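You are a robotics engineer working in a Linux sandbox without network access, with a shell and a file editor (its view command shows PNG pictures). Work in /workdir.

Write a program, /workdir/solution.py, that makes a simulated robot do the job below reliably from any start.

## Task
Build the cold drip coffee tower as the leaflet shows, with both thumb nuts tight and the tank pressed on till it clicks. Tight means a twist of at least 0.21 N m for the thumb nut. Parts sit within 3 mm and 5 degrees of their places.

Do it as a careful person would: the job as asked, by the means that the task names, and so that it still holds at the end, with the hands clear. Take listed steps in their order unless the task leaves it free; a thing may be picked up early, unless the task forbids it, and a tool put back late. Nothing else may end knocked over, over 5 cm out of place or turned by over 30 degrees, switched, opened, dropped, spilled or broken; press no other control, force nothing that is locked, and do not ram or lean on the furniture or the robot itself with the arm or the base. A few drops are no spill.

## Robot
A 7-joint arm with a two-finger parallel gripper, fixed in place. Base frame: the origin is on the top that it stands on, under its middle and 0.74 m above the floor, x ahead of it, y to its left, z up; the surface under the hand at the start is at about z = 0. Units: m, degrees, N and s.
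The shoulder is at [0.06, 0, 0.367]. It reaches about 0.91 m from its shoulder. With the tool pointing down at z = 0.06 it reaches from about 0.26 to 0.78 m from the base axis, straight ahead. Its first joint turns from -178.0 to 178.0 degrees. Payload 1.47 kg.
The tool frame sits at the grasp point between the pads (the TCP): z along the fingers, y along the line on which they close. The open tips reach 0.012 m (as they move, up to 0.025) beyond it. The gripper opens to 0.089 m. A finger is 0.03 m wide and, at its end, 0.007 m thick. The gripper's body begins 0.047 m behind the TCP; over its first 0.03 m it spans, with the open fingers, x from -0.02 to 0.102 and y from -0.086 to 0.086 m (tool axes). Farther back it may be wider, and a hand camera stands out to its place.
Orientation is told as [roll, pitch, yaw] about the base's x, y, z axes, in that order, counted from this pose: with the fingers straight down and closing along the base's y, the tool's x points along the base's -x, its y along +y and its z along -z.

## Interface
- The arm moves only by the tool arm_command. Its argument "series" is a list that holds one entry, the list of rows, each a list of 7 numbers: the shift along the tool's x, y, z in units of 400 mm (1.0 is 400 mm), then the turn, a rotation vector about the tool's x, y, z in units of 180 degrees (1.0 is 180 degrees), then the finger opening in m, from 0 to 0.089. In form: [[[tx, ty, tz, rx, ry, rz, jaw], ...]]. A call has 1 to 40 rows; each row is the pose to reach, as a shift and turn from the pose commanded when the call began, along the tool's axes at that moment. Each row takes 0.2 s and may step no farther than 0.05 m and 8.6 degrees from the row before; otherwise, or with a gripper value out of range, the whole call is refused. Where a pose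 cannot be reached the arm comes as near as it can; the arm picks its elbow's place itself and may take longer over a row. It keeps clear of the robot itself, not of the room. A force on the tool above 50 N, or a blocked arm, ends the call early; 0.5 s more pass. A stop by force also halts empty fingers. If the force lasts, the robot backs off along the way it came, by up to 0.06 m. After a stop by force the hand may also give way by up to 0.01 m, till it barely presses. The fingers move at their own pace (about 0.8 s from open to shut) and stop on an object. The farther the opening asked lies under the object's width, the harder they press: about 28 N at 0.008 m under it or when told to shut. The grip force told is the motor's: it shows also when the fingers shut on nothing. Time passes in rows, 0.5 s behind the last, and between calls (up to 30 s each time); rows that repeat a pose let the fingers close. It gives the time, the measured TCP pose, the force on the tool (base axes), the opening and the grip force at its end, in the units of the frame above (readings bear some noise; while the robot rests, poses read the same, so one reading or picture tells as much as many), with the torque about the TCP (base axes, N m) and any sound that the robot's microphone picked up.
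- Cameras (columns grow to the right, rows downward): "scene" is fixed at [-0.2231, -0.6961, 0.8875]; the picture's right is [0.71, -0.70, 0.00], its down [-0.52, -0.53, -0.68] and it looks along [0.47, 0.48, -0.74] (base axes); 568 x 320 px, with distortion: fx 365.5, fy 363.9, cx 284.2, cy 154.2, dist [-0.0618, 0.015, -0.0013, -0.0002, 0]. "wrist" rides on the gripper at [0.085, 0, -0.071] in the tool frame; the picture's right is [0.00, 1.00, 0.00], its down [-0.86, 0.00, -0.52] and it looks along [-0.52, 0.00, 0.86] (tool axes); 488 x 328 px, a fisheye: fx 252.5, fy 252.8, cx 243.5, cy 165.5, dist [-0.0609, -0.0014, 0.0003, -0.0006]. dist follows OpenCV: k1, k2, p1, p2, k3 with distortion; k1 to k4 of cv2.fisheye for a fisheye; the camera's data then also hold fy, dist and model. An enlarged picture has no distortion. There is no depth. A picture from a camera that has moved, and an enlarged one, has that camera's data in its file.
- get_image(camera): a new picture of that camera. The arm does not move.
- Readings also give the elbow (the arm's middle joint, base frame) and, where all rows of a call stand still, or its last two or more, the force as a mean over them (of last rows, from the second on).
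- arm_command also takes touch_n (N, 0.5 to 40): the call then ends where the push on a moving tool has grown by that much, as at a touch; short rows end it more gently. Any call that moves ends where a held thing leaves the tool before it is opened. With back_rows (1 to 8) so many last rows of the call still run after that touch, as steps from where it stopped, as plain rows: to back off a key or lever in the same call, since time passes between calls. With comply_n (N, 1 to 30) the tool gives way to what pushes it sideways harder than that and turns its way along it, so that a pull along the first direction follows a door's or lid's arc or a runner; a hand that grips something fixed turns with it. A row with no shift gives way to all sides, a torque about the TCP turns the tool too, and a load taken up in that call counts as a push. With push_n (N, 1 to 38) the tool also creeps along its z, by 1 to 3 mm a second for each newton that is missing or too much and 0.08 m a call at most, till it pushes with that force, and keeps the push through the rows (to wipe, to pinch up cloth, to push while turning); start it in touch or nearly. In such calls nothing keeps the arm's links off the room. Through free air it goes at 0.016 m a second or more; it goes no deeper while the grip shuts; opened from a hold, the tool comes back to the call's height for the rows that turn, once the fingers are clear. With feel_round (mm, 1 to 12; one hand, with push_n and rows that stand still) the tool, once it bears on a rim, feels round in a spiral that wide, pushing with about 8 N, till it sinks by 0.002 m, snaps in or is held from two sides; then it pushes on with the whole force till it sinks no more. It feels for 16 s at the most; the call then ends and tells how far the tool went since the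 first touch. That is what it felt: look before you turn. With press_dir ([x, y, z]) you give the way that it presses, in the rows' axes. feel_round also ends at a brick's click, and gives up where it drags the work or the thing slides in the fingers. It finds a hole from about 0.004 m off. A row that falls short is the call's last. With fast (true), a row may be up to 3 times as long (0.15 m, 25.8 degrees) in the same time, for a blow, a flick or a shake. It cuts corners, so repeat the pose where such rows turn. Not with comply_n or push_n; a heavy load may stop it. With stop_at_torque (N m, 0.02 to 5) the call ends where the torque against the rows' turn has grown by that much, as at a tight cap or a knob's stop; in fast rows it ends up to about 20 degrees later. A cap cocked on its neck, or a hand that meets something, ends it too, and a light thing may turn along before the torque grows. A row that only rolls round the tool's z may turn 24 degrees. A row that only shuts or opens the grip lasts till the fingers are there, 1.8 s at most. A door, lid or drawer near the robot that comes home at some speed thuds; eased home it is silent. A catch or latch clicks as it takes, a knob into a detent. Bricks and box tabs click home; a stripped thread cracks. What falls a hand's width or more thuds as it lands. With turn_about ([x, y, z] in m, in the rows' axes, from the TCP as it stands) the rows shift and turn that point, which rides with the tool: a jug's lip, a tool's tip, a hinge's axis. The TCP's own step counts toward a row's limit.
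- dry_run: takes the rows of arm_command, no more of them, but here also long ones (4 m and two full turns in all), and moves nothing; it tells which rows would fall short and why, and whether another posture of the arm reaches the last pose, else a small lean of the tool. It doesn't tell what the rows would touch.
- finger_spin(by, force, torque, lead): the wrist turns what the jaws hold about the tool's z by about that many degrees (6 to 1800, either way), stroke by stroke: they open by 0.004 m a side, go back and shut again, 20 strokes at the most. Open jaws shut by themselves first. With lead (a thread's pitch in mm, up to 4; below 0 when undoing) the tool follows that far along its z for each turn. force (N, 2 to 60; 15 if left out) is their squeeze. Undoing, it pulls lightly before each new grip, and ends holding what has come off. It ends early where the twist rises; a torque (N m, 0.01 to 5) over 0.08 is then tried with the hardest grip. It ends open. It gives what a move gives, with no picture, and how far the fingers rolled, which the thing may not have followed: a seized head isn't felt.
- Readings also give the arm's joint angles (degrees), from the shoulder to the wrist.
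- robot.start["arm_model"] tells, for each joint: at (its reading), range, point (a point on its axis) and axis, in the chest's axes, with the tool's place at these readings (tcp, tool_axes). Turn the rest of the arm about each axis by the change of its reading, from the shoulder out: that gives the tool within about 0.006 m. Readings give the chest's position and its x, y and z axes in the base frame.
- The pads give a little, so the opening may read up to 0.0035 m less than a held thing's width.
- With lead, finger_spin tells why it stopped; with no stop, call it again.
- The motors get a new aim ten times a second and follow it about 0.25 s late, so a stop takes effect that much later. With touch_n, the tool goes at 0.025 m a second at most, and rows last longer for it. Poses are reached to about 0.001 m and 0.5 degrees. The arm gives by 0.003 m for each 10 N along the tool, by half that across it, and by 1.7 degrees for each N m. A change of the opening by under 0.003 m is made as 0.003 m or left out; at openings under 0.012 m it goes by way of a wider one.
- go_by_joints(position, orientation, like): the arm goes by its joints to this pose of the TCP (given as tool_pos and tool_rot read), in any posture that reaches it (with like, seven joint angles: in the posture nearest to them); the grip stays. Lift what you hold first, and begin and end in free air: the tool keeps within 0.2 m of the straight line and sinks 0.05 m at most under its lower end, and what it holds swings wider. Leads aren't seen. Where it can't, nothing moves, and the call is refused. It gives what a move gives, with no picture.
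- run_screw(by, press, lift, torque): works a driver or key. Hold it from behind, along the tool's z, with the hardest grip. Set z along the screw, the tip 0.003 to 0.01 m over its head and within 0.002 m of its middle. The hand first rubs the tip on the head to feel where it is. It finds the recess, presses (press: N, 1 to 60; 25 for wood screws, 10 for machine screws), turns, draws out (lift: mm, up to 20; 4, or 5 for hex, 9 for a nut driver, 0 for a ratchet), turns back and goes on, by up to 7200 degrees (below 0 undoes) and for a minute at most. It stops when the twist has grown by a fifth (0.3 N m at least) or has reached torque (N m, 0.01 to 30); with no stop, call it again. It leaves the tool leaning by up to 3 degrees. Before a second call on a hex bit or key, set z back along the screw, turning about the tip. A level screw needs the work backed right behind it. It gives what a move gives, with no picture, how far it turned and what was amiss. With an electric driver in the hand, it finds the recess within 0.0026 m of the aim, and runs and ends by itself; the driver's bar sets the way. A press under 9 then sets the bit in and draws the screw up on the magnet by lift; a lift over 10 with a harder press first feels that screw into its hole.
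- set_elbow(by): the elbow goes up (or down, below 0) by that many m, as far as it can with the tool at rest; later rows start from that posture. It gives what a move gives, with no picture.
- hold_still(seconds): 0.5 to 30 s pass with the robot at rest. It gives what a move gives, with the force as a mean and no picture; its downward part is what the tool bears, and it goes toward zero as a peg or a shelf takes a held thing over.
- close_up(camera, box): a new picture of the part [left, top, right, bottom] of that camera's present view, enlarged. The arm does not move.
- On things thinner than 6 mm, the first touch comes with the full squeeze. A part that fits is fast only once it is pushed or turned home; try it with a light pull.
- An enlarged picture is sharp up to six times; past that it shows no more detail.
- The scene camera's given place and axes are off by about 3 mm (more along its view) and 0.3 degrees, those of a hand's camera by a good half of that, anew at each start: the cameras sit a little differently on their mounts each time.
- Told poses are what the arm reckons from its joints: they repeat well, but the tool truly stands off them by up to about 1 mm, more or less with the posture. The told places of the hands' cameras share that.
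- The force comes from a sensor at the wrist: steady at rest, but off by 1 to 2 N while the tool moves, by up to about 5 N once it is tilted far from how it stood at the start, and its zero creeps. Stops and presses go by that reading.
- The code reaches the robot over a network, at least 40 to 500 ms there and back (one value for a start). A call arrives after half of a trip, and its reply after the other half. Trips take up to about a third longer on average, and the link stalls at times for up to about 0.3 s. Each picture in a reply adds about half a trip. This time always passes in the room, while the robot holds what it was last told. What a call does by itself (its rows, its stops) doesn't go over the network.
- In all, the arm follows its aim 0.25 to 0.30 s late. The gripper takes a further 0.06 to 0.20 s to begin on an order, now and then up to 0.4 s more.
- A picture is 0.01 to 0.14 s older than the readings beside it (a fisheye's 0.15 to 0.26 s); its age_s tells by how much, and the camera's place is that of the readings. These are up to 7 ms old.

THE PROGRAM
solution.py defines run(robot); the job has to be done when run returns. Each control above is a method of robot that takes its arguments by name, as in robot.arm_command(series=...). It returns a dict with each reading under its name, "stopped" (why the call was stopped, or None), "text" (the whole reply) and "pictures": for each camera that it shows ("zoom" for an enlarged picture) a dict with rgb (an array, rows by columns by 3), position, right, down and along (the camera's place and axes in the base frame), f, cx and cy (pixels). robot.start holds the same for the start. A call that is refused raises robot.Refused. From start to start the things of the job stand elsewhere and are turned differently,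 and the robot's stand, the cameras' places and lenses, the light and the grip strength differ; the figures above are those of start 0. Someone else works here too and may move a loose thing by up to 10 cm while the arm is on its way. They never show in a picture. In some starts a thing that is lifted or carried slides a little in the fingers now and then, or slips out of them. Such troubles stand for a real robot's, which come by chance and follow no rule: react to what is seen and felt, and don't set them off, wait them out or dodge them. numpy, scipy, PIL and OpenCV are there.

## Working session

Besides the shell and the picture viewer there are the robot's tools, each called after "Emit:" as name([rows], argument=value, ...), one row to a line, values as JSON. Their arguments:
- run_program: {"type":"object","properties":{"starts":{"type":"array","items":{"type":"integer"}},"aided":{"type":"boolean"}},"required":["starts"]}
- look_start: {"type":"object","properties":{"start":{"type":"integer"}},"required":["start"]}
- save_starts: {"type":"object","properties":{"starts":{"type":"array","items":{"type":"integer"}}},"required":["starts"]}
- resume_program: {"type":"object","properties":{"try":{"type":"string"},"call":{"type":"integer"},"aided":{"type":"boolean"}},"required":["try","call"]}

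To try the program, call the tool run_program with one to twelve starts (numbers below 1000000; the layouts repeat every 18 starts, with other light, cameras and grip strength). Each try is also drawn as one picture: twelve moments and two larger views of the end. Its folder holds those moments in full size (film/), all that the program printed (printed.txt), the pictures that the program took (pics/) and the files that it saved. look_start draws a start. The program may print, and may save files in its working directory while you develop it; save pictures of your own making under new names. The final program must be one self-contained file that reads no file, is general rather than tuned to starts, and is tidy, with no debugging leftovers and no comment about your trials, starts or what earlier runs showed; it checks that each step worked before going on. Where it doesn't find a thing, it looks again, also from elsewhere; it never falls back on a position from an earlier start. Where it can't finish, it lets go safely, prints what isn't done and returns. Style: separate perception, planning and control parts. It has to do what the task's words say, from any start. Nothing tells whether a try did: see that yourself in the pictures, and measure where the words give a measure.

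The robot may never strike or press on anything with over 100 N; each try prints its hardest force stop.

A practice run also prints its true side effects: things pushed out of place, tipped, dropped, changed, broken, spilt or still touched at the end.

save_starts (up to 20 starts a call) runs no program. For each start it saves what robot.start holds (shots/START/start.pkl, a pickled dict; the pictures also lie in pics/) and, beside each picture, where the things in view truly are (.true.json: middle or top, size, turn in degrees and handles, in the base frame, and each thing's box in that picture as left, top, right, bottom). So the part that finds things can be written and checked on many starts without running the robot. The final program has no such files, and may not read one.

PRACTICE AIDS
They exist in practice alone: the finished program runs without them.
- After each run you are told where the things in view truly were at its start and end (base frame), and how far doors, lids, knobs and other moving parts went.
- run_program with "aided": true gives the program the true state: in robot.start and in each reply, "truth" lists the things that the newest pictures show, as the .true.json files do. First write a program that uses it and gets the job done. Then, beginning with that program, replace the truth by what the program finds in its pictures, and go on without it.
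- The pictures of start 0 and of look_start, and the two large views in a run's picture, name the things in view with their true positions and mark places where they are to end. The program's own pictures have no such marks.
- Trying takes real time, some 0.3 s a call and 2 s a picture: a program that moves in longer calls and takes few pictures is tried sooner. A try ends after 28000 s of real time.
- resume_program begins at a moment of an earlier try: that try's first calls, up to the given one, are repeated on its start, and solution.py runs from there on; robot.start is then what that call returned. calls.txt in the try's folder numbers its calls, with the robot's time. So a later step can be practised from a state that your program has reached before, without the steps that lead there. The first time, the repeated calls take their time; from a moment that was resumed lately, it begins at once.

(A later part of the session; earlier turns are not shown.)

```bash
cd /workdir && wc -l src/* && cat src/70_arm.py src/75_scout.py src/80_hand.py src/90_build.py
```

```text
   205 src/00_head.py
   138 src/10_robot.py
   299 src/20_parts.py
   137 src/30_view.py
   196 src/32_fit.py
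   178 src/35_detect.py
    51 src/40_camera.py
   295 src/50_plan.py
    90 src/70_arm.py
   141 src/75_scout.py
   159 src/80_hand.py
   194 src/90_build.py
  2083 total


# ======================================================================================
# Control: the arm
# ======================================================================================

class Arm:
    """Moves the tool in the base frame and keeps the newest readings."""

    def __init__(self, robot, planner):
        self.robot, self.planner = robot, planner
        self.jaw, self.clicks = OPEN, 0
        self._read(robot.start)

    def _read(self, reply, aim=None):
        """Takes in a reply; aim is the pose last commanded, if that is known."""
        self.reply, self.stopped, self.resting = reply, reply["stopped"], False
        self.at = pose(reply["tool_pos"], tool_axes(*reply["tool_rot"][::-1]))
        self.joints, self.opening = np.array(reply["joint angles"]), reply["opening"]
        self.aim = self.at if aim is None else aim
        self.clicks += any(line.startswith("heard") and ("snap" in line or "click" in line)
                           for line in reply["text"].splitlines())
        return self.stopped

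    def _row(self, target):
        step = inverse(self.aim) @ target
        spin = Rotation.from_matrix(step[:3, :3]).as_rotvec(degrees=True)
        return [float(v) for v in (*step[:3, 3] / 0.4, *spin / 180, self.jaw)]

    def line(self, target, step=0.04, **how):
        """Goes straight to target in rows of that length, and tells why it stopped short, if it did."""
        start, (length, angle) = self.aim, gap(self.aim, target)
        count = int(np.clip(np.ceil(max(length / step, angle / 7)), 1, 40))
        rows = [self._row(between(start, target, (k + 1) / count)) for k in range(count)]
        if self._read(self.robot.arm_command(series=[rows], **how), target):
            way = target[:3, 3] - start[:3, 3]
            on_line = between(start, target, np.clip((self.at - start)[:3, 3] @ way / (way @ way + 1e-9), 0, 1))
            self.aim = on_line if gap(on_line, self.at)[0] < 0.002 and gap(on_line, self.at)[1] < 1 else self.at
        return self.stopped

    def go(self, target, **how):
        """Goes straight to target, where nothing should be in the way."""
        if self.line(target, **how):
            raise Trouble(f"the arm was stopped: {self.stopped}")

    def rise(self, level):
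        if level > self.aim[2, 3]:
            self.line(shifted(self.aim, Z * (level - self.aim[2, 3])))

    def _by_joints(self, joints):
        target = self.planner.kinematics.forward(joints)
        angles = Rotation.from_matrix(target[:3, :3] @ TOOL_DOWN).as_euler("xyz", degrees=True)
        try:
            reply = self.robot.go_by_joints(position=target[:3, 3].tolist(), orientation=angles.tolist(), like=joints.tolist())
        except self.robot.Refused:
            if gap(self.aim, target)[0] > 0.3:
                raise Trouble("the arm finds no way") from None
            return self.go(target)
        if self._read(reply, None if reply["stopped"] else target):
            raise Trouble(f"the arm was stopped: {self.stopped}")

    def travel(self, goal, points):
        """Goes by joints to the posture goal; points are the hand and its load, in the tool's frame."""
        for stop in self.planner.route(self.joints, goal, points):
            start = self.joints
            count = int(np.ceil(np.abs((stop - start) * (1, 1.2, 1, 1, 0.7, 0.7, 0.3)).max() / 65))
            for k in range(count):
                self._by_joints(start + (stop - start) * (k + 1) / count)

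    def rest(self):
        """Lets the arm come to rest."""
        if not self.resting:
            self._read(self.robot.hold_still(seconds=0.5), self.aim)
            self.resting = True

    def set_jaw(self, opening):
        opening = float(np.clip(opening, 0, OPEN))
        if opening != self.jaw:
            self.jaw = opening
            self.line(self.aim)

    def push_down(self, force, rows=6, **how):
        """Pushes straight down with that force."""
        down = (self.aim[:3, :3].T @ -Z).tolist()
        self._read(self.robot.arm_command(series=[[self._row(self.aim)] * rows], push_n=force, press_dir=down, **how))

    def spin(self, degrees, torque, lead):
        """Turns what lies between the jaws like a nut, and tells whether the twist rose to the torque."""
        self._read(self.robot.finger_spin(by=degrees, force=15, torque=torque, lead=lead))
        return "rose to the torque" in self.reply["text"]


# ======================================================================================
# Control: looking about
# ======================================================================================

class Scout:
    """Takes the camera about with an empty hand, and enters what it finds into the world."""

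    def __init__(self, arm, camera, planner):
        self.arm, self.camera, self.planner, self.world = arm, camera, planner, planner.world

    def visit(self, joints):
        """Goes to that posture, and tells whether it got there."""
        if joints is None:
            return False
        try:
            self.arm.set_jaw(OPEN)
            self.arm.travel(joints, hand_points(OPEN)[::3])
        except Trouble:
            return False
        return True

    def _pictures(self, postures):
        postures = sorted((joints for joints in postures if joints is not None), key=lambda q: q[0] + q[2])
        return [self.camera.whole() for joints in postures if self.visit(joints)]

    def _survey(self, spin):
        """Pictures of the whole table."""
        depth, width, _ = self.world.table.half
        spots = [apply(self.world.table.at, (u * depth, v * width, 0.02))
                 for u in (-0.45, 0.4) for v in (-0.72, -0.36, 0, 0.36, 0.72)]
        outward = [(spot - SHOULDER) * (1, 1, 0) for spot in spots]
        spots = [spot - out + unit(out) * np.clip(np.linalg.norm(out), 0.2, 0.72) for spot, out in zip(spots, outward)]
        return self._pictures(self.planner.vantage(spot, 0.45, spin) for spot in spots)

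    def _finder(self, views, ruled_out=()):
        return Finder(self.world, views, self.world.table.at[:3, 3], 1.0, ruled_out)

    def _find_leaflet(self, views):
        for foot in self._finder(views).guess([LEAFLET_FOOT]):
            facing = pose(axes=turn(Z, 180 * (foot.at[:3, 1] @ self.world.table.at[:3, 0] < 0)))
            leaflet = fit(Thing(LEAFLET, foot.at @ facing), views, (0.01, 0.01, 0.0005, 0.2, 0.2, 3), (0.025, 0.01, 0.005))[0]
            self.world.fixtures = leaflet.solids + [s.moved(leaflet.at) for s in LEAFLET_PROP]

    def _calibrate(self):
        """Looks at the base from four sides, which shows how the camera sits on the hand."""
        base, looks = self.world.base, []
        yaws = [bearing(base.at[:3, 0]) + 45 + 90 * k for k in range(4)]
        for yaw in sorted(yaws, key=lambda yaw: wrap(180 + bearing(base.middle - SHOULDER) - yaw)):
            if self.visit(self.planner.posture(pose(base.at[:3, 3] + Z * 0.31, tool_axes(yaw)), hand_points(OPEN)[::3])):
                views = [self.camera.zoom(apply(base.at, (x, 0, ROD_TOP)), 0.02) for x in (-ROD_X, ROD_X)]
                views += [self.camera.zoom(apply(base.at, Z * PLATE_TOP), 0.06), self.camera.whole()]
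                looks.append([view for view in views if view is not None])
        if len(looks) < 2:
            raise Trouble("the base cannot be looked at from enough sides")
        self.camera.error, self.world.base = calibrate(base, looks)

    def explore(self):
        """Finds the leaflet, the base, the boards and the parts."""
        self.arm.rise(0.36)
        views = []
        for spin in (0, 90, -90):
            views += self._survey(spin)
            self.camera.learn_tint(views)
            self._find_leaflet(views)
            self.world.base = next(iter(self._finder(views).guess([BASE])), None)
            if self.world.fixtures and self.world.base:
                break
        else:
            raise Trouble("the base or the leaflet is not to be seen")
        self.world.unknown = 0.09
        self._calibrate()
        views = [view.mount(self.camera.error) for view in views]
        self.world.boards = self._finder(views).guess([PEG_BOARD, RACK])
        self._sift(views, self.world.table.at[:3, 3], 1.0)
        self._search_table(lambda missing: missing)
        self._turn_peg_board()

    def _turn_peg_board(self):
        """The pegs are on the side where the long sleeves stand."""
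        for board in self.world.boards:
            sides = [apply(inverse(board.at), thing.middle)[1] for thing in self.world.loose if thing.kind is LONG_SLEEVE]
            if board.kind is PEG_BOARD and sum(sides) < 0:
                board.at = board.at @ pose(axes=turn(Z, 180))

    def _inspect(self, guesses, spin):
        """Looks closely at each guess, and enters the parts that are truly there."""
        def screens(guess):
            return STAND + self.world.standing() + [s for other in guesses if other is not guess for s in other.solids]

        def peak(guess):
            return guess.middle + Z * 0.002

        waiting = sorted(guesses, key=lambda guess: bearing(guess.middle - SHOULDER))
        while waiting:
            first = waiting.pop(0)
            joints = self.planner.vantage(peak(first), 0.36, spin, screens(first))
            if not self.visit(joints if joints is not None else self.planner.vantage(peak(first), 0.42, spin)):
                continue
            others = [guess for guess in waiting if self.camera.shows_well(guess, screens(guess))]
            for guess in [first] + others:
                view = self.camera.zoom(guess.skin(0.02), 0.03)
                if view is not None:
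                    self.world.loose += Finder(self.world, [view], guess.middle, 0.035).identify(list(dict.fromkeys(PARTS)))
            waiting = [guess for guess in waiting if guess not in others]

    def _sift(self, views, around, radius, spin=0):
        """Inspects the spots where the views suggest a missing part, the likeliest first."""
        ruled_out = []
        for toppled, vague in ((False, 0), (False, 0), (True, 0), (False, 3)):
            if not self.world.missing() or not views:
                break
            finder = Finder(self.world, views, around, radius, ruled_out)
            guesses = finder.guess([SOMETHING] * vague or self.world.missing(), toppled)
            self._inspect(guesses, spin)
            ruled_out += [guess.middle for guess in guesses]

    def _search_table(self, wanted):
        """Surveys the table from other sides as long as wanted(missing kinds) holds."""
        for spin in (70, -70):
            if wanted(self.world.missing()):
                self._sift(self._survey(spin), self.world.table.at[:3, 3], 1.0, spin)

    def search(self, kind, around):
        """Takes stock again round a point where a part went astray; if it is not there, on the whole table."""
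        around = around * (1, 1, 0)
        self.world.loose = [t for t in self.world.loose if np.linalg.norm((t.middle - around)[:2]) > 0.12]
        views = self._pictures(self.planner.vantage(around, 0.42, spin) for spin in (0, 90, -90))
        self._sift(views, around, 0.25)
        self._search_table(lambda missing: kind in missing)

    def find_tower(self):
        """Finds the base again after it has been shifted."""
        base, unknown = self.world.base, self.world.unknown
        self.world.unknown = World.unknown
        views = self._pictures(self.planner.vantage(base.at[:3, 3], 0.52, spin) for spin in (0, 90, -90))
        self.world.unknown = unknown
        for guess in Finder(replace(self.world, base=None, built=[]), views, base.at[:3, 3], 0.2).guess([BASE]):
            guess.at = guess.at @ pose(axes=turn(Z, 180 * (guess.at[:3, 0] @ base.at[:3, 0] < 0)))
            self.world.move_tower(fit(guess, views, SHIFTED, (0.008, 0.003))[0].at)


# ======================================================================================
# Control: taking parts and setting them down
# ======================================================================================

class Astray(Trouble):
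    """A part is not where it was; it should be somewhere round a point."""

    def __init__(self, message, around):
        super().__init__(message)
        self.around = around


class TowerShifted(Trouble):
    """The base is not where it was."""


class Hand:
    """Takes a part, keeps track of how it sits between the fingers, and lets go of it."""

    def __init__(self, arm, camera, planner):
        self.arm, self.camera, self.planner, self.world = arm, camera, planner, planner.world
        self.kind = self.hold = self.bias = self.origin = None
        self.way_out, self.free_level = [], 0.0

    @property
    def part(self):
        return Thing(self.kind, self.arm.at @ inverse(self.hold.tool))

    @property
    def points(self):
        return load_points(self.kind, self.hold)

    def _look(self, thing):
        return self.camera.zoom(thing.skin(0.01), 0.012)

    def _sight(self, move, views):
        """Adds a look at the part to the views, and gives the way's poses for where the part shows in them."""
        thing, way = move.thing, move.pick
        view = self._look(thing)
        if view is not None:
            views.append(view)
            propped = min(abs(thing.tilt - tilt) for tilt in (0, 90, 180)) > 5
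            seen, _ = local_fit(Thing(thing.kind, way.at), views, PROPPED if propped else SHIFTED, self.world.standing(thing))
            if seen is None:
                raise Astray(f"the {thing.kind.name} is not where it was", thing.middle)
            thing.at = seen.at
        poses = [(thing.at if views else way.at) @ inverse(way.at) @ T for T in way.poses]
        if gap(poses[-1], way.poses[-1])[0] > np.clip(way.room - 0.001, 0.002, 0.008):
            raise Trouble(f"the {thing.kind.name} stands aside from where it was expected")
        return poses

    def _feel_to(self, target, thing, step):
        if self.arm.line(target, step, touch_n=5) and gap(self.arm.at, target)[0] > 0.003:
            raise Astray(f"the hand met something on its way to the {thing.kind.name}", thing.middle)

    def _approach(self, move):
        """Goes down the way to the part, by sight."""
        views = []
        self.arm.set_jaw(move.pick.jaw)
        self.arm.travel(move.pick.joints, hand_points(move.pick.jaw)[::3])
        poses = self._sight(move, views)
        self.way_out = poses[-2::-1]
        for target in poses[1:-1]:
            self._feel_to(target, move.thing, 0.04)
        poses = self._sight(move, views)
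        if gap(self.arm.aim, poses[-2])[0] > 0.0015:
            self.arm.go(poses[-2])
        self._feel_to(poses[-1], move.thing, 0.003)
        self.way_out = poses[-2::-1]

    def take(self, move):
        """Takes the part and lifts it clear."""
        thing, width = move.thing, move.hold.width
        self._approach(move)
        self.arm.set_jaw(width - 0.012)
        self.arm.rest()
        if not -0.006 < self.arm.opening - width < 0.005:
            self.arm.set_jaw(move.pick.jaw)
            raise Astray(f"the fingers did not close on the {thing.kind.name}", thing.middle)
        self.world.loose.remove(thing)
        view, across, planned = self._look(thing), self.arm.at[:3, 1] * (1, 1, 0), thing.at @ move.hold.tool
        centred = shifted(planned, across * (across @ (self.arm.at - planned)[:3, 3])) @ inverse(move.hold.shut.tool)
        centred = Thing(thing.kind, centred)
        gripped = local_fit(centred, [view], GRIPPED, self.world.standing())[0] or centred
        self.kind, self.hold, self.origin = thing.kind, Hold(width, inverse(gripped.at) @ self.arm.at), move.pick
        self.bias = inverse((local_fit(gripped, [view], HELD, self.world.standing())[0] or gripped).at) @ gripped.at
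        self.withdraw()
        self.check()

    def withdraw(self):
        """Goes back up into free air, the way it came."""
        for target in self.way_out:
            if target[2, 3] > self.arm.at[2, 3] + 0.002:
                self.arm.go(target)
        self.arm.rise(self.free_level)
        self.way_out, self.free_level = [], 0.0

    def holds(self):
        return self.hold is not None and self.arm.opening > self.hold.width - 0.007

    def check(self):
        """Looks how the part sits in the fingers by now."""
        view = self._look(self.part)
        if not self.holds():
            raise Trouble(f"the {self.kind.name} slipped out of the fingers")
        held, firm = local_fit(self.part, [view], HELD)
        slid, loose = local_fit(self.part, [view], SLID, frame=self.arm.at)
        seen = slid if loose > firm + 0.06 else held
        if seen is not None and gap(seen.at @ self.bias, self.part.at)[0] > 0.0006:
            self.hold = Hold(self.hold.width, inverse(seen.at @ self.bias) @ self.arm.at)

    def lower(self, level, slowly, touch=4):
        """Lowers the tool to level, the last stretch slowly, and tells whether it touched something before."""
        for aim, step in ((level + slowly, 0.04), (level, 0.0015)):
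            drop = self.arm.aim[2, 3] - aim
            if drop > 0.002 and self.arm.line(shifted(self.arm.aim, -Z * drop), step, touch_n=touch):
                return True
        return False

    def let_go(self, jaw):
        """Opens the fingers and gives the part as it was left."""
        part = self.part
        self.arm.set_jaw(jaw)
        self.kind = self.hold = None
        return part

    def set_down(self, spot):
        """Stands the part on the table at spot."""
        way = self.planner.place(self.part, spot, self.hold, SPOT_TOP)
        if way is None:
            raise Trouble(f"the {self.kind.name} cannot be set down there")
        self.arm.travel(way.joints, self.points)
        self.check()
        tool = way.at @ self.hold.tool
        self.arm.go(shifted(tool, Z * (way.poses[0][2, 3] - tool[2, 3])))
        self.free_level = way.poses[0][2, 3]
        self.lower(tool[2, 3] - 0.006, slowly=0.016)
        self.world.loose.append(Thing(self.let_go(way.jaw).kind, way.at))
        self.withdraw()

    def put_back(self):
        """Leaves the part where it was taken."""
        way = self.origin
        self.arm.travel(way.joints, self.points)
        self.way_out = way.poses[-2::-1]
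        for target in way.poses[1:]:
            if self.arm.line(target, 0.005, touch_n=4):
                break
        self.world.loose.append(Thing(self.let_go(way.jaw).kind, way.at))
        self.withdraw()

    def empty(self):
        """Sets down what it holds, and rises into free air."""
        self.withdraw()
        if self.holds():
            spot = self.planner.spot_for(self.part, self.hold)
            self.put_back() if spot is None else self.set_down(spot)


# ======================================================================================
# Control: the job
# ======================================================================================

class Builder:
    """Carries out the leaflet's steps, and checks each of them."""
    TIGHT, PITCH = 0.3, 1.25

    def __init__(self, robot):
        pictures = robot.start["pictures"]
        self.world = World(find_table([View(pictures["scene"]), View(pictures["wrist"], robot.start["opening"])]))
        self.planner = Planner(Kinematics(robot.start), self.world)
        self.arm = Arm(robot, self.planner)
        self.camera = Camera(robot, self.arm)
        self.scout = Scout(self.arm, self.camera, self.planner)
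        self.hand = Hand(self.arm, self.camera, self.planner)

    def _side_looks(self, spots):
        """Enlarged pictures of each spot (a point and a margin) from both sides of the present pose, past the held part."""
        hover, views = self.arm.aim, [[] for _ in spots]
        aside = unit(hover[:3, 1] * (1, 1, 0)) * 0.04
        for look in [T for T in (shifted(hover, aside), shifted(hover, -aside))
                     if self.planner.can_shift(self.arm.joints, T, self.hand.points)] or [hover]:
            self.arm.go(look)
            for taken, (point, margin) in zip(views, spots):
                taken.append(self.camera.zoom(point, margin, self.hand.part.solids))
        return views

    def _follow(self, thing, seen):
        """Moves the tower over the table as far as one of its parts is seen to have moved."""
        at = seen.at @ inverse(thing.at) @ self.world.base.at
        self.world.move_tower(shifted(at, Z * (self.world.base.at - at)[2, 3]))

    def _sight_seat(self, step):
        """The step's seat, as the camera shows it from here."""
        base, mate = self.world.base, self.world.mate(step)
        mouth = apply(step.seat(mate), Z * step.depth)
        spots = [(apply(base.at, (x, 0, ROD_TOP - 0.008)), 0.024) for x in (-ROD_X, ROD_X)] if mate is base else [(mouth, 0.04)]
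        views = sum(self._side_looks(spots), [])
        model, floor = (Thing(RODS, base.at), 0.172) if mate is base else (mate, mouth[2] - 0.03)
        screens = [box((-2, 2), (-2, 2), (-1, floor))] + [s for thing in self.world.built if thing is not mate for s in thing.solids]
        seen, _ = local_fit(model, views, SHIFTED, screens)
        if seen is None:
            raise TowerShifted(f"the {mate.kind.name} is not where it was")
        self._follow(model, seen)
        seat = step.seat(Thing(mate.kind, seen.at))
        if step.x:
            rod = Thing(ROD, seen.at @ pose(X * step.x))
            seat = shifted(seat, (local_fit(rod, views, SEATED, screens)[0] or rod).middle - rod.middle)
        return seat

    def _insert(self, step, tool):
        """Lowers the part till it rests on its seat, where the tool is at the pose tool, and tells whether it got there."""
        rest, mouth = tool[2, 3] + step.proud, tool[2, 3] + step.depth

        def arrived():
            return self.arm.at[2, 3] < rest + 0.0025 or not self.hand.holds()

        first = mouth - 0.005 if mouth > rest + 0.012 else rest - 0.004
        if self.hand.lower(first, slowly=mouth + 0.006 - first) and not arrived():
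            self.arm.push_down(8, feel_round=3)
        if not arrived() and self.arm.at[2, 3] < mouth - 0.003:
            self.hand.lower(rest - 0.004, slowly=0.012, touch=10)
        return arrived()

    def _tighten(self, seat):
        """Turns the nut stroke by stroke till it is tight."""
        centre = apply(seat, Z * self.hand.hold.tool[2, 3])
        yaw = bearing(centre - SHOULDER) + 180
        self.arm.set_jaw(self.hand.hold.width + 0.01)
        for _ in range(26):
            level = max(self.arm.at[2, 3], centre[2])
            self.arm.line(pose((*centre[:2], level), tool_axes(yaw + 70)))
            if self.arm.spin(140, self.TIGHT, self.PITCH):
                return
        raise Trouble("the thumb nut does not get tight")

    def _press(self, clicks):
        """Presses the tank on, ever harder, till more than that many clicks have been heard."""
        for force in (12, 24, 38, 38):
            if self.arm.clicks == clicks:
                self.arm.push_down(force, rows=10)
        if self.arm.clicks == clicks:
            raise Trouble("the tank does not click")

    def _verify(self, step, seat):
        """Looks whether the part sits on its seat, and if so enters it as built."""
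        part = Thing(step.kind, seat)
        seen, _ = local_fit(part, [self.camera.zoom(part.skin(0.01), 0.012)], SEATED, self.world.standing())
        if seen is None or gap(seen.at, seat)[0] > 0.003:
            return False
        self.world.built.append(Thing(step.kind, shifted(seat, (seen.middle - part.middle) * (1, 1, 0))))
        return True

    def _build_in(self, step):
        """Brings the part in the hand to its seat."""
        seat = step.seat(self.world.mate(step))
        way = self.planner.place(self.hand.part, seat, self.hand.hold, TOWER_TOP)
        if way is None:
            raise Trouble(f"the {step.kind.name} is not held so that it can be built in")
        self.arm.travel(way.joints, self.hand.points)
        clicks = self.arm.clicks
        for _ in range(3):
            sighted = self._sight_seat(step)
            self.hand.check()
            tool = sighted @ inverse(seat) @ way.at @ self.hand.hold.tool
            hover = shifted(tool, Z * (way.poses[0][2, 3] - way.poses[-1][2, 3]))
            self.arm.go(hover)
            self.hand.free_level = hover[2, 3]
            if self._insert(step, tool):
                break
            self.hand.withdraw()
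        else:
            raise Trouble(f"the {step.kind.name} does not go onto its seat")
        if step.kind is NUT:
            self._tighten(sighted)
        if step.kind is TANK:
            self._press(clicks)
        self.hand.let_go(way.jaw)
        self.arm.rise(self.arm.aim[2, 3] + 0.025)
        seated = self._verify(step, sighted)
        self.hand.withdraw()
        if not seated:
            raise Astray(f"the {step.kind.name} is not on its seat", sighted[:3, 3])

    def _recheck(self, step):
        """Looks at the tower and at the step's seat from other sides."""
        self.scout.find_tower()
        seat = step.seat(self.world.mate(step))
        top = apply(seat, Z * step.kind.height)
        screens = [s for s in self.world.standing() if s.distance(top) > 0.005]
        return any(self.scout.visit(self.planner.vantage(top + Z * 0.002, 0.48, spin, screens)) and self._verify(step, seat)
                   for spin in (0, 90))

    def _attempt(self, step):
        """Makes the next move toward the step's end."""
        if not any(thing.kind is step.kind for thing in self.world.loose):
            self.scout.search(step.kind, self.world.base.middle)
        things = [thing for thing in self.world.loose if thing.kind is step.kind]
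        if not things:
            raise Trouble(f"the {step.kind.name} is not to be found")
        move = self.planner.move(things, step.seat(self.world.mate(step)))
        self.hand.take(move)
        if move.spot is None:
            self._build_in(step)
        else:
            self.hand.set_down(move.spot)

    def _recover(self, step, trouble):
        """Gets the hand free and the world right again."""
        around = getattr(trouble, "around", None)
        self.arm.rest()
        if self.hand.hold is not None and not self.hand.holds():
            around = self.hand.let_go(self.hand.hold.width + 0.01).middle
        self.hand.empty()
        if isinstance(trouble, TowerShifted):
            self.scout.find_tower()
        if around is not None:
            over_seat = np.linalg.norm((around - step.seat(self.world.mate(step))[:3, 3])[:2]) < 0.015
            if not (over_seat and self._recheck(step)):
                self.scout.search(step.kind, around)

    def do(self, step):
        done, troubles = len(self.world.built) + 1, []
        for _ in range(10):
            try:
                if troubles:
                    self._recover(step, troubles.pop())
                if len(self.world.built) < done:
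                    self._attempt(step)
            except Trouble as trouble:
                print(f"Trying again: {trouble}.")
                troubles.append(trouble)
            if len(self.world.built) == done:
                return
        raise Trouble(f"the {step.kind.name} could not be built in")


def run(robot):
    builder = None
    try:
        builder = Builder(robot)
        builder.scout.explore()
        for step in STEPS:
            builder.do(step)
        print("The tower is built.")
    except (Trouble, robot.Refused) as trouble:
        left = STEPS[len(builder.world.built) if builder else 0:]
        print(f"Stopped: {trouble}. Not built in: {', '.join(step.kind.name for step in left)}.")
    if builder:
        with suppress(Trouble, robot.Refused):
            builder.hand.empty()
```

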